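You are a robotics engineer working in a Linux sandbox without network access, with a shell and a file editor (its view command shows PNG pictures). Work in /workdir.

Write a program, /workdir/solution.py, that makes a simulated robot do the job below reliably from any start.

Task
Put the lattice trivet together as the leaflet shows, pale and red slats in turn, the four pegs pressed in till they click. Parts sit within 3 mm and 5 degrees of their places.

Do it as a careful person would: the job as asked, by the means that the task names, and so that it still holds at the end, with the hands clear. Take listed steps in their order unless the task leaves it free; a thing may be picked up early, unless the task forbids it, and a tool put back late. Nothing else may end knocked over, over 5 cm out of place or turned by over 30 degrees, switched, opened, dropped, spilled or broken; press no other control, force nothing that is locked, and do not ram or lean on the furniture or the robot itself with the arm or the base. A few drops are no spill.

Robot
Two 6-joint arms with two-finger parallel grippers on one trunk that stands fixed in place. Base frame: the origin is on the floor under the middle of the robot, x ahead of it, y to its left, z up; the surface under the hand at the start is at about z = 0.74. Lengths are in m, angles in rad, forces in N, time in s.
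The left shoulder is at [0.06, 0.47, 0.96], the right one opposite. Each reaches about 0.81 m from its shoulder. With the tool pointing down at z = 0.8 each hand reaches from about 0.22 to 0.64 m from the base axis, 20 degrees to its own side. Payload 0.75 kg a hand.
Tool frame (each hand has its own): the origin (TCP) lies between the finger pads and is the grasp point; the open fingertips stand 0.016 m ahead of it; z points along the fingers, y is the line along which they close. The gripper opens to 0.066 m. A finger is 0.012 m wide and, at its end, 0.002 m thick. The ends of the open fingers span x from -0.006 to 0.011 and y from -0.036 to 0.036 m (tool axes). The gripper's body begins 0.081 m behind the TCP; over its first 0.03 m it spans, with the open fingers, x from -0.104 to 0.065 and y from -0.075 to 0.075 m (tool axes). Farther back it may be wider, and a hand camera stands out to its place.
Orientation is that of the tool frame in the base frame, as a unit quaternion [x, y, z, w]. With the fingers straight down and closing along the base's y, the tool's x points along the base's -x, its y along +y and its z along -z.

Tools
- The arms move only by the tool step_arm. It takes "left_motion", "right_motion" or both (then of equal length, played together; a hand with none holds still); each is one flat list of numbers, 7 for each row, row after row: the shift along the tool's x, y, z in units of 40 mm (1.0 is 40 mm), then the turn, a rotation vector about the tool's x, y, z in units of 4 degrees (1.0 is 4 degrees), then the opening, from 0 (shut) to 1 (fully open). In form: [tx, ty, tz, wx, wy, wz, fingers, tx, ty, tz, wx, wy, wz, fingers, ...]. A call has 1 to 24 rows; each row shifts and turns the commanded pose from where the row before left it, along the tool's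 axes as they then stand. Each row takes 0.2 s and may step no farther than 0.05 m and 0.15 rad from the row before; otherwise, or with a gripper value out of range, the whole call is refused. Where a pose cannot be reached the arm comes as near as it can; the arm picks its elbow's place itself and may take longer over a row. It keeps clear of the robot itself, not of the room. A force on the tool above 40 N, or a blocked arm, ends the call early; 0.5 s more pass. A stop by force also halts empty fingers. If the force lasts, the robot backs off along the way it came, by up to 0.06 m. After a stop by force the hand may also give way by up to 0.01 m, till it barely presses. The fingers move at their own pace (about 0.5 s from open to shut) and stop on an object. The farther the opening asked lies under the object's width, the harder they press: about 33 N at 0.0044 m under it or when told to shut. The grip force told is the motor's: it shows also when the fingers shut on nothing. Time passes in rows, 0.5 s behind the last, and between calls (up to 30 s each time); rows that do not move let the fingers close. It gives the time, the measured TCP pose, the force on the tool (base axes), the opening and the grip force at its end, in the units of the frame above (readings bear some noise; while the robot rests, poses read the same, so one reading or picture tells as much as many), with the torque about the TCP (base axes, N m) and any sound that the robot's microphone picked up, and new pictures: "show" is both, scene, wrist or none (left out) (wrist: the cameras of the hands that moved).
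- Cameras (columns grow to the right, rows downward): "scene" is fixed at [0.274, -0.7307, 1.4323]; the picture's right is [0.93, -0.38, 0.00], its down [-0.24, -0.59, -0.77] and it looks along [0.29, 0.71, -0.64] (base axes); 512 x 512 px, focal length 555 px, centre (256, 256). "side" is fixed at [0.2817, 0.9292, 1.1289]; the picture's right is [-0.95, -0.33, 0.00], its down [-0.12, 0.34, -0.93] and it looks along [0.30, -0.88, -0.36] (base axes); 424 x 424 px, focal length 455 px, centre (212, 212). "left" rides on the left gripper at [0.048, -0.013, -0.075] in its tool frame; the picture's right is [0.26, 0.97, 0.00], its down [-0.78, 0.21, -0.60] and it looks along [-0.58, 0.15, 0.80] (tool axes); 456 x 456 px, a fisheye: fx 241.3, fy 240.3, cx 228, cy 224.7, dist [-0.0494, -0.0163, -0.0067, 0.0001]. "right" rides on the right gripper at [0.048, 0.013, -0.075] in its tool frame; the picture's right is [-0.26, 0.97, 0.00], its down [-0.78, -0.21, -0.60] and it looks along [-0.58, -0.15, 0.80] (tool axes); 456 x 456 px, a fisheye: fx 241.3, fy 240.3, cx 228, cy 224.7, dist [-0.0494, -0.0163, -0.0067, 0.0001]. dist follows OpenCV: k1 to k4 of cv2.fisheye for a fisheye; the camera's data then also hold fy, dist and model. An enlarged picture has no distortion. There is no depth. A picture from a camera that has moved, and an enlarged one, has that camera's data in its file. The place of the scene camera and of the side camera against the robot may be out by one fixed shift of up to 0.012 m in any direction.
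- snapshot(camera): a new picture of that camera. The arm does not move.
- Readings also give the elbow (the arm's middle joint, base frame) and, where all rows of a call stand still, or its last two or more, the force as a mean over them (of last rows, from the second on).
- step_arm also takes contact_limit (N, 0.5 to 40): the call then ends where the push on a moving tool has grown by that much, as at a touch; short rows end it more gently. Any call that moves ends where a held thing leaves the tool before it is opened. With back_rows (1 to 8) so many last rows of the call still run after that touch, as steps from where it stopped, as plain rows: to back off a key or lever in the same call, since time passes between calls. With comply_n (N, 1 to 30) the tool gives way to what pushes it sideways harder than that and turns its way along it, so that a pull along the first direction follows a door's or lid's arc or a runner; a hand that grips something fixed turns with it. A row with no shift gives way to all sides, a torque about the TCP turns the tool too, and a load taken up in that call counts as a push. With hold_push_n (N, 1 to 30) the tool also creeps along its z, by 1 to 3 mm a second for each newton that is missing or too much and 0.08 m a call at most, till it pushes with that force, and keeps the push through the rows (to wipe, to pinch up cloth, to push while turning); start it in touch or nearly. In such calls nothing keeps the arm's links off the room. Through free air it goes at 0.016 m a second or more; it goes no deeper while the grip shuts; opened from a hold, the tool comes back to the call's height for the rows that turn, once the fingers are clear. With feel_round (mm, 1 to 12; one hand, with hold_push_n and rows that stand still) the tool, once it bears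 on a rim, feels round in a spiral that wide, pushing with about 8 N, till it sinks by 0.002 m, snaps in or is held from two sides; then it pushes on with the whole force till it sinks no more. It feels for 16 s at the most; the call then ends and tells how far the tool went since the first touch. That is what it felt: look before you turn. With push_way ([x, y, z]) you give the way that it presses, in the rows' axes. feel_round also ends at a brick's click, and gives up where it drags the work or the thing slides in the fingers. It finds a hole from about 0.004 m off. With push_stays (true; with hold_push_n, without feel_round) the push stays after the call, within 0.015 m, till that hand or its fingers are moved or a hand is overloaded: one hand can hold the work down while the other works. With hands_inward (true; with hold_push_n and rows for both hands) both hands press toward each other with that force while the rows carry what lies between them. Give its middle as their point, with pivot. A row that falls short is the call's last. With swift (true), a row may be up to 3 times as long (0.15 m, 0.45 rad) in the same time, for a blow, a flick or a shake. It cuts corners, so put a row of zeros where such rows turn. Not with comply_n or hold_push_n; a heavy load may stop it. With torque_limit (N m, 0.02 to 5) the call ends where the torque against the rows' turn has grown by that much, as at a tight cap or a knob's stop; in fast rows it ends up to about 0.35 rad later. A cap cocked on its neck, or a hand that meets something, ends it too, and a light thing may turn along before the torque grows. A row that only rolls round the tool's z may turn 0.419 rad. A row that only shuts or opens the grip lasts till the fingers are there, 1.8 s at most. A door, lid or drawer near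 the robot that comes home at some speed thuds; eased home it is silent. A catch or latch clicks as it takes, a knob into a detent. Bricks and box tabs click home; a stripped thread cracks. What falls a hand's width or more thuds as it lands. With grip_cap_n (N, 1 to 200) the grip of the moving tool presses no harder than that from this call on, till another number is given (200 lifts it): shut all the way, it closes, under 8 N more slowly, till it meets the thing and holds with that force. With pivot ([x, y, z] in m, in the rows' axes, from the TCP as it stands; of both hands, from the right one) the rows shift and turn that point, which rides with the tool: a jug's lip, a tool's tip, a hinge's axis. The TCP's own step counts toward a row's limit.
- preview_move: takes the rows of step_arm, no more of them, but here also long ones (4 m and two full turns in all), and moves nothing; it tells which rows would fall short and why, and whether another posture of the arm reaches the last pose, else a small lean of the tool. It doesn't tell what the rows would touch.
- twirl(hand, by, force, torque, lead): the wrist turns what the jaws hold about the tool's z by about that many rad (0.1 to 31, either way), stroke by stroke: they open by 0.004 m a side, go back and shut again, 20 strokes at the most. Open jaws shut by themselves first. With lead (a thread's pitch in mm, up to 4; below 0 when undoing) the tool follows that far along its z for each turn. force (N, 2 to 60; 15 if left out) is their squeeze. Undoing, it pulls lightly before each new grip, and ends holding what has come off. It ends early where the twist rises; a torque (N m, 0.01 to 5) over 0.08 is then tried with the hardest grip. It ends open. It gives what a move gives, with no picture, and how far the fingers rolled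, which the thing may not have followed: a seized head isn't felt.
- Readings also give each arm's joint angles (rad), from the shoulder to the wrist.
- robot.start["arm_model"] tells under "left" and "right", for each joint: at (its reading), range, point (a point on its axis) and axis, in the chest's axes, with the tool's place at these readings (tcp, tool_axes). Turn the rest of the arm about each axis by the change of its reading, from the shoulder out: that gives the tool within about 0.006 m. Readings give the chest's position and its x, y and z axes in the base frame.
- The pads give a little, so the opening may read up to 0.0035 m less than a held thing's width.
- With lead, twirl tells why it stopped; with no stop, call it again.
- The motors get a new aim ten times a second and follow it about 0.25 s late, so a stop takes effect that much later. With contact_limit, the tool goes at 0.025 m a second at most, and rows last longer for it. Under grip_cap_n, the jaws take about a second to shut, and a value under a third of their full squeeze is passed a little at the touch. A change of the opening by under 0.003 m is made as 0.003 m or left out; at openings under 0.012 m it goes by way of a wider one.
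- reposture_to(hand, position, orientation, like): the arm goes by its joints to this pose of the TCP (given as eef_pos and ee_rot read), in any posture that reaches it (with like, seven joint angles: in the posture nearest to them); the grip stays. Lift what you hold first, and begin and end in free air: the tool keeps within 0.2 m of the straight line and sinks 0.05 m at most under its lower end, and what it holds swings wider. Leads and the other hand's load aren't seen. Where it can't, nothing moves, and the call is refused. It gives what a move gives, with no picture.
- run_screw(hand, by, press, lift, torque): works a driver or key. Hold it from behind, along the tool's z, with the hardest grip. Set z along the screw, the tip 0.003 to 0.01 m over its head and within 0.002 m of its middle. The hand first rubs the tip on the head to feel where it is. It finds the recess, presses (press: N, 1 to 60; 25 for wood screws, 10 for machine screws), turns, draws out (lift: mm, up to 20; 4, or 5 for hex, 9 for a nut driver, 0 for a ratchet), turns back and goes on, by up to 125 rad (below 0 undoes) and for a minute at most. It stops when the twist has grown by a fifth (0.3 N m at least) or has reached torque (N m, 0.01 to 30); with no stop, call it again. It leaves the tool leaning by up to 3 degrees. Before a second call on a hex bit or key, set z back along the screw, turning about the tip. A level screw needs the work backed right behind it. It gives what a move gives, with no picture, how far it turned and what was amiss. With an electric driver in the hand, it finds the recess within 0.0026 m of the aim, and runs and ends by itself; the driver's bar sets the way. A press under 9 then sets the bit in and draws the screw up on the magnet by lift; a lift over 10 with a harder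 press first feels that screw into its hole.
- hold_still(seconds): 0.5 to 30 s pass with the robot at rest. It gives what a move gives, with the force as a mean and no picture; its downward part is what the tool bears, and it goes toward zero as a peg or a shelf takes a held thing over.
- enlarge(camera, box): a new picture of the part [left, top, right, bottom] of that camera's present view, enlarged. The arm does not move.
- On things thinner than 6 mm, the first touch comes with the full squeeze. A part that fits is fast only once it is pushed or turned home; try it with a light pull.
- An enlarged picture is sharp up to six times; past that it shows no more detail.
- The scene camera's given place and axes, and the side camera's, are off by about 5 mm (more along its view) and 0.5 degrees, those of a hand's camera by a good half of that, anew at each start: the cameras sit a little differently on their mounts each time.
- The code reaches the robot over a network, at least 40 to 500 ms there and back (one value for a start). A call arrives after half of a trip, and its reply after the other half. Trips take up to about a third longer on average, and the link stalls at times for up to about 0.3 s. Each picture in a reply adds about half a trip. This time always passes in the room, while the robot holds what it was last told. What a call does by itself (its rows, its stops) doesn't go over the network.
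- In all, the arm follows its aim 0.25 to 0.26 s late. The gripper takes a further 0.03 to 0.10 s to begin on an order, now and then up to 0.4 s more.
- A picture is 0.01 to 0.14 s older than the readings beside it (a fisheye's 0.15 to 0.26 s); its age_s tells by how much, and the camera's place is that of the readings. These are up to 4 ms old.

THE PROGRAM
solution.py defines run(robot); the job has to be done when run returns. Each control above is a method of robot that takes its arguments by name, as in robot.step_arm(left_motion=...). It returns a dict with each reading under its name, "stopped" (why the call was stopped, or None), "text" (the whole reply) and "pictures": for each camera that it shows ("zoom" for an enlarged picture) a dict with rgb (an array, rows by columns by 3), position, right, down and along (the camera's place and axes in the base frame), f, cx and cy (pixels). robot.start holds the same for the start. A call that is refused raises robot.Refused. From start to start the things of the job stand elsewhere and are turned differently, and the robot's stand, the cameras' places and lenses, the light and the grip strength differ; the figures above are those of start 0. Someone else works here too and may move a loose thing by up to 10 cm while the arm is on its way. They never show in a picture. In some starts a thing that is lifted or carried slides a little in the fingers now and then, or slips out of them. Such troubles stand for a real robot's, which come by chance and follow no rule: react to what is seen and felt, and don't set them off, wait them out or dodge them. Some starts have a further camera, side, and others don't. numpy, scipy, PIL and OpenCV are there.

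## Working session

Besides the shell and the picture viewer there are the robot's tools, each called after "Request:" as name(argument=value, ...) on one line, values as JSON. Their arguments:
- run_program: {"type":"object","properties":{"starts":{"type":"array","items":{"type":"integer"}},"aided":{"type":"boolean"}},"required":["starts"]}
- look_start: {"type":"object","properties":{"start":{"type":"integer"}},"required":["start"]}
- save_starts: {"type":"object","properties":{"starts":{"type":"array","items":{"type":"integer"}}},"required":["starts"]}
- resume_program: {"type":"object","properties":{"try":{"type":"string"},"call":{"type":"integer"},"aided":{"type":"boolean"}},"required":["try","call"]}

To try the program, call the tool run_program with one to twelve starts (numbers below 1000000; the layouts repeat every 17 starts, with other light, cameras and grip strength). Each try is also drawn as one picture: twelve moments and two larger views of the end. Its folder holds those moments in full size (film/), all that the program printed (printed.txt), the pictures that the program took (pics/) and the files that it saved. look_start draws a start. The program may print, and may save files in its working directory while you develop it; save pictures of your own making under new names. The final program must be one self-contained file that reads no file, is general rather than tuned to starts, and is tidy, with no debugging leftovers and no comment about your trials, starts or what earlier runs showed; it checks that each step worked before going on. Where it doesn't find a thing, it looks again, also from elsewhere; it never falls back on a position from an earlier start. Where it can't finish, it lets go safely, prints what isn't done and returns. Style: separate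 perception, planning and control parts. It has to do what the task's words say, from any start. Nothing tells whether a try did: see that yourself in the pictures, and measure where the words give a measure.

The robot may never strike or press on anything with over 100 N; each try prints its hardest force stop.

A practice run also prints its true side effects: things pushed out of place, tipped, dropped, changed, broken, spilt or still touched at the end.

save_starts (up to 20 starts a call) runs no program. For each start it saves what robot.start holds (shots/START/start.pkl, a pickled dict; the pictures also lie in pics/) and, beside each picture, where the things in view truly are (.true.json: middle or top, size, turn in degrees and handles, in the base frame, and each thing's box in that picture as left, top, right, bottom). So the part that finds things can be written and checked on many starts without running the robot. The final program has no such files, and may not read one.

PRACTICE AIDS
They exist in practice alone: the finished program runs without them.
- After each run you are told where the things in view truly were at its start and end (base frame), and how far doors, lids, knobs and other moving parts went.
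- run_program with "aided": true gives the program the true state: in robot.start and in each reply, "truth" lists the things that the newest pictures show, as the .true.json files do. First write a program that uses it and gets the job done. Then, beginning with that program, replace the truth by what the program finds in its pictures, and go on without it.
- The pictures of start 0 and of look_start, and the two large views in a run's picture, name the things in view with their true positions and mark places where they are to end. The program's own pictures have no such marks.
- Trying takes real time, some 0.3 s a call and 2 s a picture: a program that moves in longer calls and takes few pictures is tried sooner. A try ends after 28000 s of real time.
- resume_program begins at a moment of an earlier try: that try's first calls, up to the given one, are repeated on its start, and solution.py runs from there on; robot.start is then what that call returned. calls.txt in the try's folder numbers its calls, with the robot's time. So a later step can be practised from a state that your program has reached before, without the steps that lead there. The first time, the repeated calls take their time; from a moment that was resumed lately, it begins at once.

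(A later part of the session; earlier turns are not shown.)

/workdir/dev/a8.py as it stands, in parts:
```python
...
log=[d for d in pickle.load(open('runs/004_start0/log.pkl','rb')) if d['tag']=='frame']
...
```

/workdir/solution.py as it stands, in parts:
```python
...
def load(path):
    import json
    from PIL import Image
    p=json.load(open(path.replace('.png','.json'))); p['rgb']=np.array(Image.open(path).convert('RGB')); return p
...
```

View /workdir/pics/m.png

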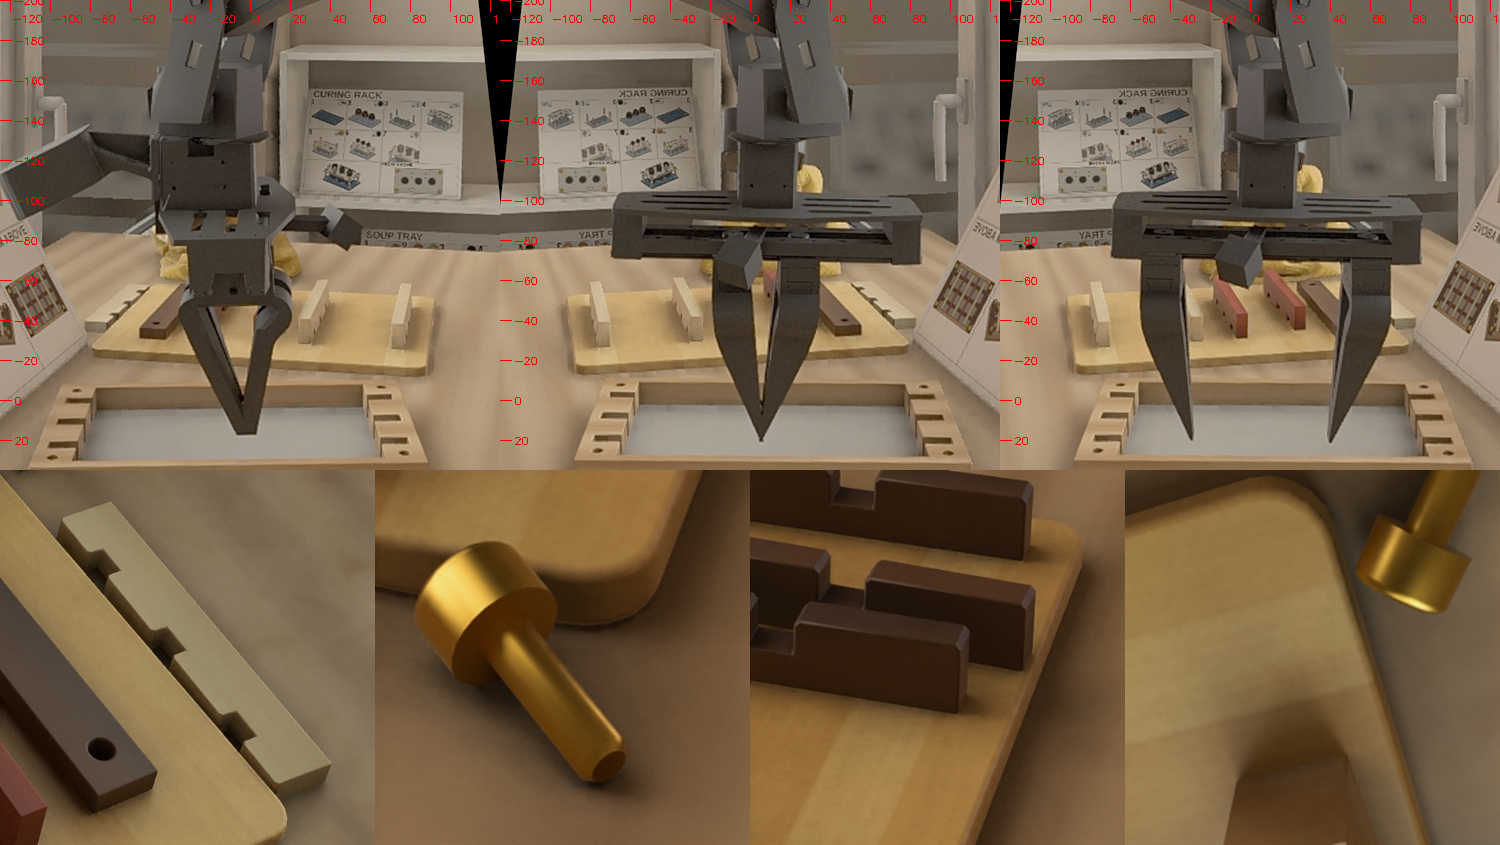

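View /workdir/pics/m2.png

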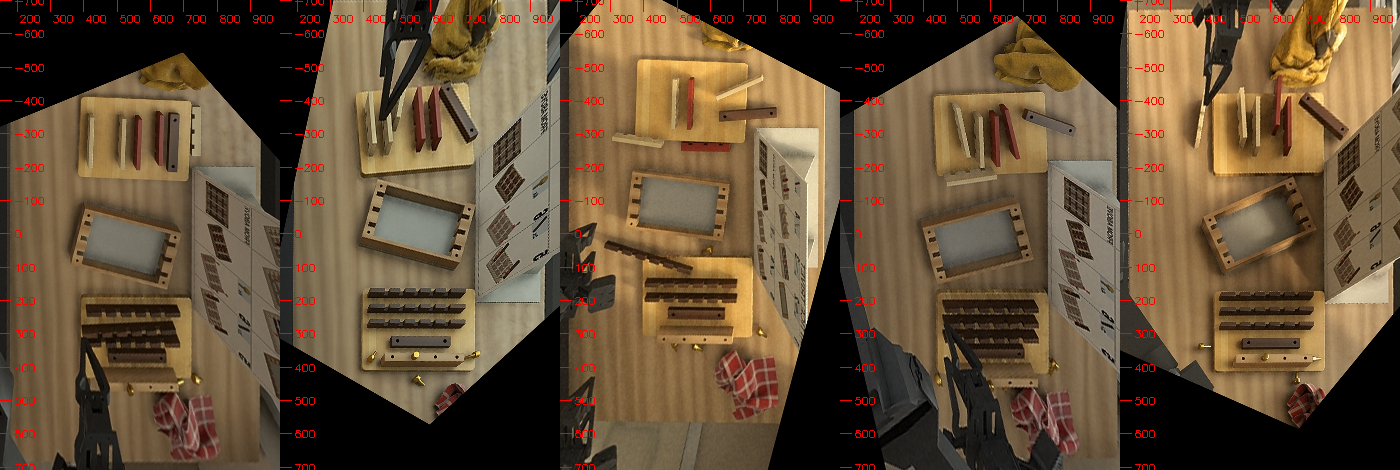

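```bash
cd /workdir; ls; ls dev runs; cat dev/x0.py dev/kin.py dev/cam0.py
```

```text
dev
lay.py
pics
runs
shots
solution.py
start0
dev:
a1.py
a10.py
a2.py
a3.py
a4.py
a5.py
a6.py
a7.py
a8.py
a9.py
cam0.py
fit0.py
kin.py
kin0.py
mont.py
poses4.pkl
res4.pkl
x0.py

runs:
002_start0
003_start0
004_start0
005_start0
005_start9
006_start0
007_start0
008_start0
import numpy as np, time, pickle, os, sys
from scipy.spatial.transform import Rotation as Rot
np.set_printoptions(precision=4,suppress=True,linewidth=160)
DOWN=np.diag([-1.,1,-1])
def rz(a): return Rot.from_rotvec([0,0,a]).as_matrix()
def rv(v): return Rot.from_rotvec(v).as_matrix()
def lg(R): return Rot.from_matrix(R).as_rotvec()
def toolR(yaw,lean=0,leandir=None):
    R=rz(np.radians(yaw))@DOWN
    if lean:
        d=np.radians(yaw if leandir is None else leandir)
        R=rv(np.radians(lean)*np.array([np.sin(d),-np.cos(d),0]))@R
    return R
class Arm:
    def __init__(s,robot,side):
        s.robot=robot; s.side=side; s.r=robot.start; s.p,s.R=s.read(); s.g=1.0; s.log=[]
    def read(s):
        return np.array(s.r[s.side+'_eef_pos']),Rot.from_quat(s.r[s.side+'_ee_rot']).as_matrix()
    def rows(s,p,R,step=0.03,ang=0.12,g=None):
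        n=max(1,int(np.ceil(max(np.linalg.norm(p-s.p)/step,np.linalg.norm(lg(s.R.T@R))/ang))))
        w=lg(s.R.T@R)/n; d=(p-s.p)/n; out=[]; Rc=s.R
        if g is not None: s.g=g
        for i in range(n):
            out.append(list(Rc.T@d/0.04)+list(w/np.radians(4))+[s.g]); Rc=Rc@rv(w)
        s.p=p.copy(); s.R=R.copy()
        return out
    def send(s,rows,**kw):
        for i in range(0,len(rows),24):
            s.r=s.robot.step_arm(**{s.side+'_motion':[float(x) for r in rows[i:i+24] for x in r]},**kw)
        s.log.append(dict(cp=s.p.copy(),cR=s.R.copy(),**{k:v for k,v in s.r.items() if k not in('pictures',)}))
        return s.r
    def go(s,p,R=None,still=0,tag='',step=0.03,g=None,**kw):
        rows=s.rows(np.array(p,float),s.R if R is None else R,step=step,g=g)+[[0]*6+[s.g]]*still
        s.send(rows,**kw); s.show(tag)
    def show(s,tag=''):
        p,R=s.read()
        print(f"{tag:8s} t{s.r['clock']:.1f} cmd",np.round(s.p*1000,1),'err',np.round((p-s.p)*1000,1),'rot',np.round(np.degrees(lg(R@s.R.T)),2),'F',s.r[s.side+'_wrist_force'],'gap',s.r[s.side+'_finger_gap'],s.r['stopped'] or '',s.r.get('sound',''))
import numpy as np
from scipy.spatial.transform import Rotation as Rot
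def ry(a): c,s=np.cos(a),np.sin(a); return np.array([[c,0,s],[0,1,0],[-s,0,c]])
def rz(a): c,s=np.cos(a),np.sin(a); return np.array([[c,-s,0],[s,c,0],[0,0,1]])
SG={'left':-1,'right':1}
def sh(side): return np.array([0.06,-0.47*SG[side],0.96])
U=np.array([0.05955,0,0.3]); F=0.3; H=0.1997
def fk(side,q):
    s=SG[side]
    R=rz(s*q[0])@ry(q[1]); p=sh(side)+R@U
    R=R@ry(q[2]); p=p+R[:,2]*F
    R=R@rz(s*q[3])@ry(q[4])@rz(s*q[5])
    return p+R[:,2]*H,R
def ik(side,p,R):
    s=SG[side]
    w=p-R[:,2]*H-sh(side)
    a=np.arctan2(w[1],w[0]); d=np.linalg.norm(w); u=np.linalg.norm(U); off=np.arctan2(U[0],U[2])
    c=(d*d-u*u-F*F)/(2*u*F)
    if abs(c)>1: return None
    e=np.arccos(c)
    q1=np.arctan2(np.hypot(w[0],w[1]),w[2])-np.arctan2(F*np.sin(e),u+F*np.cos(e))-off
    q2=e+off
    M=(rz(a)@ry(q1+q2)).T@R
    q4=np.arccos(np.clip(M[2,2],-1,1)); q3=np.arctan2(M[1,2],M[0,2]); q5=np.arctan2(M[2,1],-M[2,0])
    return np.array([s*a,q1,q2,s*q3,q4,s*q5])
import numpy as np, cv2
from scipy.spatial.transform import Rotation as Rot
from scipy.optimize import least_squares
def proj(pic,Pc):
    if pic.get('model')=='fisheye':
        r=np.hypot(Pc[...,0],Pc[...,1])+1e-12; th=np.arctan2(r,Pc[...,2]); k=pic['dist']; t2=th*th
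        d=th*(1+t2*(k[0]+t2*(k[1]+t2*(k[2]+t2*k[3]))))/r
        return np.stack([pic['f']*d*Pc[...,0]+pic['cx'],pic['fy']*d*Pc[...,1]+pic['cy']],-1)
    return np.stack([pic['f']*Pc[...,0]/Pc[...,2]+pic['cx'],pic['f']*Pc[...,1]/Pc[...,2]+pic['cy']],-1)
def campose(pic):
    R=np.array([pic['right'],pic['down'],pic['along']]).T
    u,s,v=np.linalg.svd(R); return u@v,np.array(pic['position'])
def pnp(pic,P,uv,R0,t0):
    def f(x): return (proj(pic,P@(Rot.from_rotvec(x[:3]).as_matrix()@R0).T+t0+x[3:])-uv).ravel()
    s=least_squares(f,np.zeros(6)); return Rot.from_rotvec(s.x[:3]).as_matrix()@R0,t0+s.x[3:],s.fun
def rect(pic,R,t,o,ex,ey,w,h):
    I,J=np.meshgrid(np.arange(w),np.arange(h))
    P=np.array(o)+I[...,None]*np.array(ex)+J[...,None]*np.array(ey)
    uv=proj(pic,P@R.T+t).astype(np.float32)-0.5
    return cv2.remap(pic['rgb'],uv[...,0],uv[...,1],cv2.INTER_CUBIC)
def load(path):
    import json
    from PIL import Image
    p=json.load(open(path.replace('.png','.json'))); p['rgb']=np.array(Image.open(path).convert('RGB')); return p
def grid(im,o,s,step=0.01):
    im=im.copy(); h,w=im.shape[:2]
    for k in range(-30,31):
        x=int(round((k*step-o[0])/s)); y=int(round((k*step-o[1])/s))
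        if 0<=x<w: im[:12,x]=(255,0,0); cv2.putText(im,str(int(round(k*step*1000))),(x+2,22),0,0.35,(255,0,0))
        if 0<=y<h: im[y,:12]=(255,0,0); cv2.putText(im,str(int(round(k*step*1000))),(14,y+4),0,0.35,(255,0,0))
    return im
```

```bash
cd /workdir; cat dev/fit0.py dev/a5.py dev/a8.py
```

```text
from cam0 import *
from scipy.ndimage import uniform_filter1d
def rv(v): return cv2.Rodrigues(np.asarray(v,float))[0]
def lg(R): return Rot.from_matrix(R).as_rotvec()
def frame_pts(g=None):
    G=dict(ox=.145,oy=.085,ix=.115,iy=.075,pitch=.045,sw=.0066,se=.137,hx=.130,hy=.068,hr=.0045,d=.02)
    G.update(g or {}); globals().update({'_'+k:v for k,v in G.items()})
    E=[];Z=np.array([0,0,1.])
    def e(a,b,n1,n2,cvx=True): E.append((np.array(a,float),np.array(b,float),np.array(n1,float),np.array(n2,float),cvx))
    boxes=[]
    for sx in(1,-1):
        e([sx*_ox,-_oy,0],[sx*_ox,_oy,0],Z,[sx,0,0]); e([-_ox,sx*_oy,0],[_ox,sx*_oy,0],Z,[0,sx,0])
        e([-_ix,sx*_iy,0],[_ix,sx*_iy,0],Z,[0,-sx,0]); e([-_ix,sx*_iy,-_d],[_ix,sx*_iy,-_d],Z,[0,-sx,0],False)
        ys=[-_iy,-_pitch-_sw,-_pitch+_sw,-_sw,_sw,_pitch-_sw,_pitch+_sw,_iy]
        boxes.append([[-_ox,min(sx*_iy,sx*_oy),-.025],[_ox,max(sx*_iy,sx*_oy),0]])
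        boxes.append([[min(sx*_se,sx*_ox),-_oy,-.025],[max(sx*_se,sx*_ox),_oy,0]])
        for i in range(4):
            a,b=ys[2*i:2*i+2]
            e([sx*_ix,a,0],[sx*_ix,b,0],Z,[-sx,0,0]); e([sx*_ix,a,-_d],[sx*_ix,b,-_d],Z,[-sx,0,0],False)
            boxes.append([[min(sx*_ix,sx*_ox),a,-.025],[max(sx*_ix,sx*_ox),b,0]])
        for i in range(3):
            a,b=ys[2*i+1:2*i+3]
            e([sx*_se,a,0],[sx*_se,b,0],Z,[-sx,0,0])
            for y,s in((a,1),(b,-1)):
                e([sx*_ix,y,0],[sx*_se,y,0],Z,[0,s,0]); e([sx*_ix,y,-_d],[sx*_se,y,-_d],Z,[0,s,0],False)
    out=[]
    NN=[]
    for k,(a,b,n1,n2,c) in enumerate(E):
        L=np.linalg.norm(b-a); n=30 if L>0.1 else 5
        for u in (np.arange(n)+.8)/(n+.6): out.append(np.r_[a+(b-a)*u,(b-a)/L,n1,n2,c,k])
    for sx in(1,-1):
        for sy in(1,-1):
            k+=1
            for a in np.arange(12)*np.pi/6:
                c,s=np.cos(a),np.sin(a); k+=1
                out.append(np.r_[sx*_hx+_hr*c,sy*_hy+_hr*s,0,-s,c,0,Z,Z,1,k])
    o=np.array(out); return dict(P=o[:,:3],T=o[:,3:6],N1=o[:,6:9],N2=o[:,9:12],cvx=o[:,12]>0,id=o[:,13].astype(int),boxes=np.array(boxes))
def blocked(P,c,boxes,eps=3e-4):
    d=c-P; d=np.where(np.abs(d)<1e-9,1e-9,d)
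    a=(boxes[None,:,0]+eps-P[:,None])/d[:,None]; b=(boxes[None,:,1]-eps-P[:,None])/d[:,None]
    lo=np.minimum(a,b).max(-1); hi=np.maximum(a,b).min(-1)
    return ((lo<hi)&(hi>0)&(lo<1)).any(1)
def prep(pic):
    im=pic['rgb'].astype(np.float32)
    g=cv2.GaussianBlur(im,(0,0),0.7)
    l=np.log(g+12)
    pic['feat']=np.dstack([l.mean(2),2*(l[...,0]-l[...,2]),2*(l[...,0]+l[...,2]-2*l[...,1])]).astype(np.float32)
    dark=(g.max(2)<60)&(g[...,0]-g[...,2]<12)
    dark=cv2.morphologyEx(dark.astype(np.uint8),cv2.MORPH_OPEN,np.ones((9,9)))
    pic['bad']=cv2.dilate(dark,np.ones((9,9)))>0
def measure(pic,M,R,t,sig):
    c=-R.T@t; v=c-M['P']; f1=(v*M['N1']).sum(1)>0; f2=(v*M['N2']).sum(1)>0
    ok=np.where(M['cvx'],f1|f2,f1&f2)&~blocked(M['P'],c,M['boxes'])
    Pc=M['P']@R.T+t; uv=proj(pic,Pc); h,w=pic['bad'].shape
    ok&=(Pc[:,2]>0.3*np.linalg.norm(Pc,axis=1))&(uv[:,0]>4)&(uv[:,0]<w-4)&(uv[:,1]>4)&(uv[:,1]<h-4)
    i=np.flatnonzero(ok); i=i[~pic['bad'][uv[i,1].astype(int),uv[i,0].astype(int)]]
    uv=uv[i]; tt=proj(pic,Pc[i]+M['T'][i]@R.T*1e-4)-uv; tt/=np.linalg.norm(tt,axis=1,keepdims=True); n=np.c_[-tt[:,1],tt[:,0]]
    st=max(0.5,sig/6); s=np.arange(-3*sig-2,3*sig+2.01,st)
    q=(uv[:,None]+s[None,:,None]*n[:,None]-0.5).astype(np.float32)
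    pr=cv2.remap(pic['feat'],q[...,0],q[...,1],cv2.INTER_LINEAR,borderMode=cv2.BORDER_REPLICATE)
    g=(np.gradient(pr,axis=1)**2).sum(-1)/st**2
    wgt=g*np.exp(-s**2/2/sig**2)
    wgt=wgt**2
    off=(wgt*s).sum(1)/(wgt.sum(1)+1e-20); strength=np.sqrt(np.sqrt(wgt.max(1)))
    return i,uv+off[:,None]*n,n,np.minimum(strength/0.06,1)
def fit(pic,M,R,t,sigs=(12,10,8,6,5,4,3,2,2,1.5,1.5,1.5)):
    for sig in sigs:
        i,tg,n,w=measure(pic,M,R,t,sig)
        if len(i)<20: return R,t,None
        for it in range(3):
            Q=M['P'][i]@R.T; Pc=Q+t; uv=proj(pic,Pc); r=((tg-uv)*n).sum(1)
            Jp=np.stack([((proj(pic,Pc+1e-5*e)-uv)*n).sum(1)/1e-5 for e in np.eye(3)],1)
            J=np.c_[np.cross(Q,Jp),Jp]; W=w/(1+(r/(0.4*sig))**2)
            x=np.linalg.solve(J.T@(J*W[:,None])+np.diag([30]*3+[1000]*3)*sig**2,J.T@(W*r))
            R=rv(x[:3])@R; t=t+x[3:]
    return R,t,dict(i=i,tg=tg,n=n,w=w,r=r,score=(w*(np.abs(r)<0.6)).mean())
def draw(pic,M,R,t,i,scale=1):
    im=cv2.resize(pic['rgb'],None,fx=scale,fy=scale,interpolation=cv2.INTER_CUBIC)
    for u,v in proj(pic,M['P'][i]@R.T+t)*scale:
        if 0<=u<im.shape[1] and 0<=v<im.shape[0]: im[int(v),int(u)]=(0,0,255)
    return im
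import sys; sys.path.insert(0,'dev')
import fit0
from fit0 import *
import pickle
from PIL import Image
np.set_printoptions(precision=2,suppress=True,linewidth=180)
def measure(pic,M,R,t,sig):
    c=-R.T@t; v=c-M['P']; f1=(v*M['N1']).sum(1)>0; f2=(v*M['N2']).sum(1)>0
    ok=np.where(M['cvx'],f1|f2,f1&f2)&~blocked(M['P'],c,M['boxes'])
    Pc=M['P']@R.T+t; uv=proj(pic,Pc); h,w=pic['bad'].shape
    ok&=(Pc[:,2]>0.3*np.linalg.norm(Pc,axis=1))&(uv[:,0]>4)&(uv[:,0]<w-4)&(uv[:,1]>4)&(uv[:,1]<h-4)
    i=np.flatnonzero(ok); i=i[~pic['bad'][uv[i,1].astype(int),uv[i,0].astype(int)]]
    P=M['P'][i]; v=v[i]
    side=np.cross(M['T'][i],v); side/=np.linalg.norm(side,axis=1,keepdims=True)
    fl=[]
    for sg in(1,-1):
        d=P+sg*side*0.0008-c; Q=c+d*((-0.02-c[2])/d[:,2])[:,None]
        fl.append((np.abs(Q[:,0])<.137)&(np.abs(Q[:,1])<.075)&~blocked(Q,c,M['boxes'],1e-5))
    pol=fl[0].astype(int)-fl[1]
    uv=uv[i]; tt=proj(pic,Pc[i]+M['T'][i]@R.T*1e-4)-uv; tt/=np.linalg.norm(tt,axis=1,keepdims=True); n=np.c_[-tt[:,1],tt[:,0]]
    n*=np.sign(((proj(pic,Pc[i]+side@R.T*1e-4)-uv)*n).sum(1))[:,None]
    st=max(0.5,sig/6); s=np.arange(-3*sig-2,3*sig+2.01,st)
    q=(uv[:,None]+s[None,:,None]*n[:,None]-0.5).astype(np.float32)
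    pr=cv2.remap(pic['feat'],q[...,0],q[...,1],cv2.INTER_LINEAR,borderMode=cv2.BORDER_REPLICATE)
    gr=np.gradient(pr,axis=1)/st
    bad=cv2.remap(pic['bad'].astype(np.uint8),q[...,0],q[...,1],cv2.INTER_NEAREST,borderValue=1)>0
    g=np.maximum(0,-gr[...,1]*pol[:,None])**2
    if sig<=2: g=np.where((pol!=0)[:,None]&(sig>1.6),g,(gr**2).sum(-1))
    g[bad]=0
    wgt=(g*np.exp(-s**2/2/sig**2))**2
    off=(wgt*s).sum(1)/(wgt.sum(1)+1e-30); strength=np.sqrt(np.sqrt(wgt.max(1)))
    return i,uv+off[:,None]*n,n,np.minimum(strength/0.06,1)
fit0.measure=measure
if __name__=='__main__':
  log=[d for d in pickle.load(open('runs/004_start0/log.pkl','rb')) if d['tag']=='frame']
  M=frame_pts()
  Rf=Rot.from_euler('z',14,degrees=True).as_matrix(); tf=np.array([.514,.015,.765])
  ims=[];res=[]
  for k,d in enumerate(log):
    pic=d['pic']; prep(pic); Rc,tc=campose(pic)
    R,t,o=fit(pic,M,Rc.T@Rf,Rc.T@(tf-tc),(16,14,12,10,8,6,5,4,3,3,2,2,1.5,1.5,1.5))
    Rt=Rf@R.T; tt=tf-Rt@t
    print(k,d['side'],len(o['i']),round(o['score'],2),(tt-tc)*1000,np.degrees(lg(Rt@Rc.T)))
    res.append((k,R,t,o))
    ims.append(draw(pic,M,R,t,o['i']))
  pickle.dump(res,open('dev/res4.pkl','wb'))
  Image.fromarray(np.vstack([np.hstack(ims[i*3:i*3+3]) for i in range(2)])).save('pics/m.png')
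import sys; sys.path.insert(0,'dev')
from cam0 import *
from fit0 import rv,lg
import kin,pickle
np.set_printoptions(precision=2,suppress=True,linewidth=200)
log=[d for d in pickle.load(open('runs/004_start0/log.pkl','rb')) if d['tag']=='frame']
poses=pickle.load(open('dev/poses4.pkl','rb'))
def chain(side,q):
    s=kin.SG[side]; ry,rz=kin.ry,kin.rz
    o=[];a=[]
    p=kin.sh(side); R=rz(s*q[0]); o.append(p);a.append(s*R[:,2]); R=R@ry(q[1]); o.append(p);a.append(R[:,1])
    e=p+R@kin.U; R=R@ry(q[2]); o.append(e);a.append(R[:,1]); w=e+R[:,2]*kin.F
    o.append(w);a.append(s*R[:,2]); R=R@rz(s*q[3])@ry(q[4]); o.append(w);a.append(R[:,1]); o.append(w);a.append(s*R[:,2]); R=R@rz(s*q[5])
    return np.array(o),np.array(a),R
def grav(side,q):
    o,a,R=chain(side,q)
    com=[(1,(o[1]+o[2])/2+0.05*(o[2]-o[1])/0.3,0.8),(2,o[2]+(o[3]-o[2])*0.45,0.75),(5,o[3]+R@np.array([-0.01,0,0.09]),0.75)]
    tau=np.zeros(6)
    for j in range(6):
        for k,c,m in com:
            if k>=j: tau[j]+=a[j]@np.cross(c-o[j],[0,0,-9.81*m])
    return tau
for side in('left','right'):
    ks=[k for k in poses if log[k]['side']==side and k not in(13,15)]
    D=[]
    for k in ks:
        r=log[k]['r']; p=np.array(r[side+'_eef_pos']); Rq=Rot.from_quat(r[side+'_ee_rot']).as_matrix(); Rc,tc=campose(log[k]['pic'])
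        D.append((Rq.T@Rc,Rq.T@(tc-p)))
    Rh=Rot.from_matrix([d[0] for d in D]).mean().as_matrix(); th=np.mean([d[1] for d in D],0); print(side,np.round(Rh.T,4).tolist(),th*1000,np.std([d[1] for d in D],0)*1000)
    Q=[];T=[]
    for k in ks:
        Rc,tc=campose(log[k]['pic']); Rt=Rc@Rh.T; q=kin.ik(side,tc-Rt@th,Rt); Q.append(q); T.append(grav(side,q))
    def model(x,q,tau,mode):
        dq=x[:6]+(x[6:12]*tau if mode>0 else 0)
        p,R=kin.fk(side,q+dq); Rc=R@Rh@rv(x[12:15]); tc=p+R@(th+x[15:18])
        return Rc,tc
    def meas(x,k):
        Rf=rv([x[22],x[23],0])@rv([0,0,np.radians(14)+x[18]]); tf=np.array([.514,.015,.765])+x[19:22]
        R,t=poses[k]; Rt=Rf@R.T; return Rt,tf-Rt@t
    def f(x,mode):
        out=[]
        for k,q,tau in zip(ks,Q,T):
            Rc,tc=model(x,q,tau,mode); Rt,tt=meas(x,k)
            out.append(np.r_[(tt-tc)*1000,np.degrees(lg(Rt@Rc.T))*3])
        return np.r_[np.ravel(out),x[:6]/0.05,x[6:12]/0.1,x[12:15]/0.005,x[15:18]/0.003,x[18]/0.005,x[19:22]/0.0003,x[22:24]/0.0002]
    for mode in(0,1):
        s=least_squares(f,np.zeros(24),args=(mode,),loss='soft_l1'); r=s.fun[:6*len(ks)].reshape(-1,6)/[1,1,1,3,3,3]
        x=s.x; print(mode,'rms',r.std(0),'dq',x[:6]*1000,'c',x[6:12]*1000,'he',np.degrees(x[12:15]),x[15:18]*1000,'fr',x[18:]*1000)
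    for k,q,tau,rr in zip(ks,Q,T,r):
        Rt,tt=meas(x,k); Rtool=Rt@(Rh@rv(x[12:15])).T; qt=kin.ik(side,tt-Rtool@(th+x[15:18]),Rtool)
        if side=='left': print(k,np.round(q,2),np.round(tau[1:5],2),np.round((qt-q-x[:6]-x[6:12]*tau)*1000).astype(int),rr)
```

```bash
cd /workdir; cat solution.py; cat dev/a9.py; python3 - <<'E'
import pickle
d=pickle.load(open('runs/008_start0/log.pkl','rb'))
for k,(p,r) in d.items(): print(k,p['rgb'].shape,p['f'],p['cx'],p['cy'],p['position'])
E
ls pics start0/pics
```

```text
import numpy as np, time, pickle, os, sys
from scipy.spatial.transform import Rotation as Rot
np.set_printoptions(precision=4,suppress=True,linewidth=160)
DOWN=np.diag([-1.,1,-1])
def rz(a): return Rot.from_rotvec([0,0,a]).as_matrix()
def rv(v): return Rot.from_rotvec(v).as_matrix()
def lg(R): return Rot.from_matrix(R).as_rotvec()
def toolR(yaw,lean=0,leandir=None):
    R=rz(np.radians(yaw))@DOWN
    if lean:
        d=np.radians(yaw if leandir is None else leandir)
        R=rv(np.radians(lean)*np.array([np.sin(d),-np.cos(d),0]))@R
    return R
class Arm:
    def __init__(s,robot,side):
        s.robot=robot; s.side=side; s.r=robot.start; s.p,s.R=s.read(); s.g=1.0; s.log=[]
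    def read(s):
        return np.array(s.r[s.side+'_eef_pos']),Rot.from_quat(s.r[s.side+'_ee_rot']).as_matrix()
    def rows(s,p,R,step=0.03,ang=0.12,g=None):
        n=max(1,int(np.ceil(max(np.linalg.norm(p-s.p)/step,np.linalg.norm(lg(s.R.T@R))/ang))))
        w=lg(s.R.T@R)/n; d=(p-s.p)/n; out=[]; Rc=s.R
        if g is not None: s.g=g
        for i in range(n):
            out.append(list(Rc.T@d/0.04)+list(w/np.radians(4))+[s.g]); Rc=Rc@rv(w)
        s.p=p.copy(); s.R=R.copy()
        return out
    def send(s,rows,**kw):
        for i in range(0,len(rows),24):
            s.r=s.robot.step_arm(**{s.side+'_motion':[float(x) for r in rows[i:i+24] for x in r]},**kw)
        s.log.append(dict(cp=s.p.copy(),cR=s.R.copy(),**{k:v for k,v in s.r.items() if k not in('pictures',)}))
        return s.r
    def go(s,p,R=None,still=0,tag='',step=0.03,g=None,**kw):
        rows=s.rows(np.array(p,float),s.R if R is None else R,step=step,g=g)+[[0]*6+[s.g]]*still
        s.send(rows,**kw); s.show(tag)
    def show(s,tag=''):
        p,R=s.read()
        print(f"{tag:8s} t{s.r['clock']:.1f} cmd",np.round(s.p*1000,1),'err',np.round((p-s.p)*1000,1),'rot',np.round(np.degrees(lg(R@s.R.T)),2),'F',s.r[s.side+'_wrist_force'],'gap',s.r[s.side+'_finger_gap'],s.r['stopped'] or '',s.r.get('sound',''))
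import numpy as np
from scipy.spatial.transform import Rotation as Rot
def ry(a): c,s=np.cos(a),np.sin(a); return np.array([[c,0,s],[0,1,0],[-s,0,c]])
def rz(a): c,s=np.cos(a),np.sin(a); return np.array([[c,-s,0],[s,c,0],[0,0,1]])
SG={'left':-1,'right':1}
def sh(side): return np.array([0.06,-0.47*SG[side],0.96])
U=np.array([0.05955,0,0.3]); F=0.3; H=0.1997
def fk(side,q):
    s=SG[side]
    R=rz(s*q[0])@ry(q[1]); p=sh(side)+R@U
    R=R@ry(q[2]); p=p+R[:,2]*F
    R=R@rz(s*q[3])@ry(q[4])@rz(s*q[5])
    return p+R[:,2]*H,R
def ik(side,p,R):
    s=SG[side]
    w=p-R[:,2]*H-sh(side)
    a=np.arctan2(w[1],w[0]); d=np.linalg.norm(w); u=np.linalg.norm(U); off=np.arctan2(U[0],U[2])
    c=(d*d-u*u-F*F)/(2*u*F)
    if abs(c)>1: return None
    e=np.arccos(c)
    q1=np.arctan2(np.hypot(w[0],w[1]),w[2])-np.arctan2(F*np.sin(e),u+F*np.cos(e))-off
    q2=e+off
    M=(rz(a)@ry(q1+q2)).T@R
    q4=np.arccos(np.clip(M[2,2],-1,1)); q3=np.arctan2(M[1,2],M[0,2]); q5=np.arctan2(M[2,1],-M[2,0])
    return np.array([s*a,q1,q2,s*q3,q4,s*q5])
import numpy as np, cv2
from scipy.spatial.transform import Rotation as Rot
from scipy.optimize import least_squares
def proj(pic,Pc):
    if pic.get('model')=='fisheye':
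        r=np.hypot(Pc[...,0],Pc[...,1])+1e-12; th=np.arctan2(r,Pc[...,2]); k=pic['dist']; t2=th*th
        d=th*(1+t2*(k[0]+t2*(k[1]+t2*(k[2]+t2*k[3]))))/r
        return np.stack([pic['f']*d*Pc[...,0]+pic['cx'],pic['fy']*d*Pc[...,1]+pic['cy']],-1)
    return np.stack([pic['f']*Pc[...,0]/Pc[...,2]+pic['cx'],pic['f']*Pc[...,1]/Pc[...,2]+pic['cy']],-1)
def campose(pic):
    R=np.array([pic['right'],pic['down'],pic['along']]).T
    u,s,v=np.linalg.svd(R); return u@v,np.array(pic['position'])
def pnp(pic,P,uv,R0,t0):
    def f(x): return (proj(pic,P@(Rot.from_rotvec(x[:3]).as_matrix()@R0).T+t0+x[3:])-uv).ravel()
    s=least_squares(f,np.zeros(6)); return Rot.from_rotvec(s.x[:3]).as_matrix()@R0,t0+s.x[3:],s.fun
def rect(pic,R,t,o,ex,ey,w,h):
    I,J=np.meshgrid(np.arange(w),np.arange(h))
    P=np.array(o)+I[...,None]*np.array(ex)+J[...,None]*np.array(ey)
    uv=proj(pic,P@R.T+t).astype(np.float32)-0.5
    return cv2.remap(pic['rgb'],uv[...,0],uv[...,1],cv2.INTER_CUBIC)
def load(path):
    import json
    from PIL import Image
    p=json.load(open(path.replace('.png','.json'))); p['rgb']=np.array(Image.open(path).convert('RGB')); return p
def grid(im,o,s,step=0.01):
    im=im.copy(); h,w=im.shape[:2]
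    for k in range(-30,31):
        x=int(round((k*step-o[0])/s)); y=int(round((k*step-o[1])/s))
        if 0<=x<w: im[:12,x]=(255,0,0); cv2.putText(im,str(int(round(k*step*1000))),(x+2,22),0,0.35,(255,0,0))
        if 0<=y<h: im[y,:12]=(255,0,0); cv2.putText(im,str(int(round(k*step*1000))),(14,y+4),0,0.35,(255,0,0))
    return im
def repos(A,p,R):
    A.p=np.array(p,float); A.R=R
    A.r=A.robot.reposture_to(hand=A.side,position=list(A.p),orientation=list(Rot.from_matrix(A.R).as_quat()))
def run(robot):
    L=Arm(robot,'left'); R=Arm(robot,'right'); Arm.show=lambda *a:None
    out={}
    def z(name,cam,P,half):
        pic=robot.start['pictures'][cam]; Rc,tc=campose(pic); u,v=proj(pic,(np.array(P)-tc)@Rc)
        r=robot.enlarge(camera=cam,box=[int(np.clip(x,0,pic["rgb"].shape[0])) for x in (u-half,v-half,u+half,v+half)]); out[name]=(r['pictures']['zoom'],{k:v for k,v in L.r.items() if k!='pictures'})
    repos(R,[0.1,-0.8,1.05],toolR(-80))
    z('slat','scene',[0.727,-0.32,0.746],48); z('bar','scene',[0.654,-0.292,0.756],55)
    z('peg','side',[0.396,0.437,0.747],20); z('runner','side',[0.535,0.289,0.76],90); z('runend','side',[0.41,0.289,0.76],30)
    z('holder','side',[0.55,0.395,0.76],95)
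    pic=robot.start['pictures']['side']
    P=np.array([0.42,0.36,0.88]); d=P-pic['position']; az=np.degrees(np.arctan2(d[1],d[0]))
    for nm,yaw,g in(('y_shut',az+90,0),('x_shut',az,0),('x_open',az,1)):
        L.g=g; L.go(P+[0,0,0.03],toolR(yaw),still=3)
        z(nm,"side",P+[0,0,0.11],100)
    L.g=1
    L.go([0.36,0.35,0.9],toolR(-30),still=1)
    L.go([0.40,0.42,0.815],toolR(-30),still=1)
    r=robot.enlarge(camera='left',box=[170,140,270,240]); out['peg2']=(r['pictures']['zoom'],None)
    pickle.dump(out,open('log.pkl','wb'))
import sys; sys.path.insert(0,'dev')
import kin,pickle,numpy as np
from fit0 import rv,lg
from scipy.optimize import least_squares
np.set_printoptions(precision=1,suppress=True,linewidth=200)
src=open('dev/a8.py').read(); exec(src[src.index('def chain'):src.index("for side in('left'")])
for run in('005_start0','005_start9'):
  for side in('left','right'):
    log=[d for d in pickle.load(open(f'runs/{run}/log.pkl','rb')) if d['side']==side]
    D=[]
    for a,b in zip(log,log[1:]):
        dq=b['qc']-a['qc']
        if not dq.any(): continue
        D.append((b['qc'],b['q'],np.sign(dq),grav(side,b['q']),b['k']))
    def f(x):
        out=[]
        for qc,q,s,t,k in D:
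            p,R=kin.fk(side,qc); c=np.array([.4,-.2*kin.SG[side],1]); p=rv(x[:3])@(p-c)+c+x[3:6]; R=rv(x[:3])@R
            e=-s*x[6:12]; e[1]+=x[12]+x[13]*t[1]-s[1]*x[14]*t[1]; e[2]+=x[15]; e[4]+=x[16]
            p2,R2=kin.fk(side,q-e); out.append(np.r_[p2-p,lg(R2@R.T)*0.2]*1000)
        return np.ravel(out)
    s=least_squares(f,np.zeros(17),loss='soft_l1'); r=s.fun.reshape(-1,6)/[1,1,1,.2,.2,.2]
    print(run,side,s.x*1000,'rms',r.std(0))
    if run=='005_start0' and side=='left':
        for d,rr in list(zip(D,r))[:21]: print(d[4],rr,d[2].astype(int))
    if run=='005_start0' and side=='right':
        for d,rr in list(zip(D,r))[::3]: print(d[4],rr)
slat (512, 512, 3) 2958.3 -650.7 -352.0 [ 0.274  -0.7307  1.4323]
bar (512, 512, 3) 2581.8 -302.5 -256.0 [ 0.274  -0.7307  1.4323]
peg (424, 424, 3) 4824.1 -201.4 -1155.4 [0.2817 0.9292 1.1289]
runner (424, 424, 3) 1072.0 256.8 84.8 [0.2817 0.9292 1.1289]
runend (424, 424, 3) 3216.0 -162.5 -254.4 [0.2817 0.9292 1.1289]
holder (424, 424, 3) 1015.6 330.3 24.5 [0.2817 0.9292 1.1289]
y_shut (424, 424, 3) 964.8 125.1 347.7 [0.2817 0.9292 1.1289]
x_shut (424, 424, 3) 964.8 125.1 347.7 [0.2817 0.9292 1.1289]
x_open (424, 424, 3) 964.8 125.1 347.7 [0.2817 0.9292 1.1289]
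peg2 (456, 456, 3) 1024.2 265.4 389.0 [0.349  0.4312 0.8925]
pics:
lay0.png
lay1.png
lay2.png
m.png
m2.png

start0/pics:
000_left.json
000_left.png
000_right.json
000_right.png
000_scene.json
000_scene.png
000_side.json
000_side.png
```

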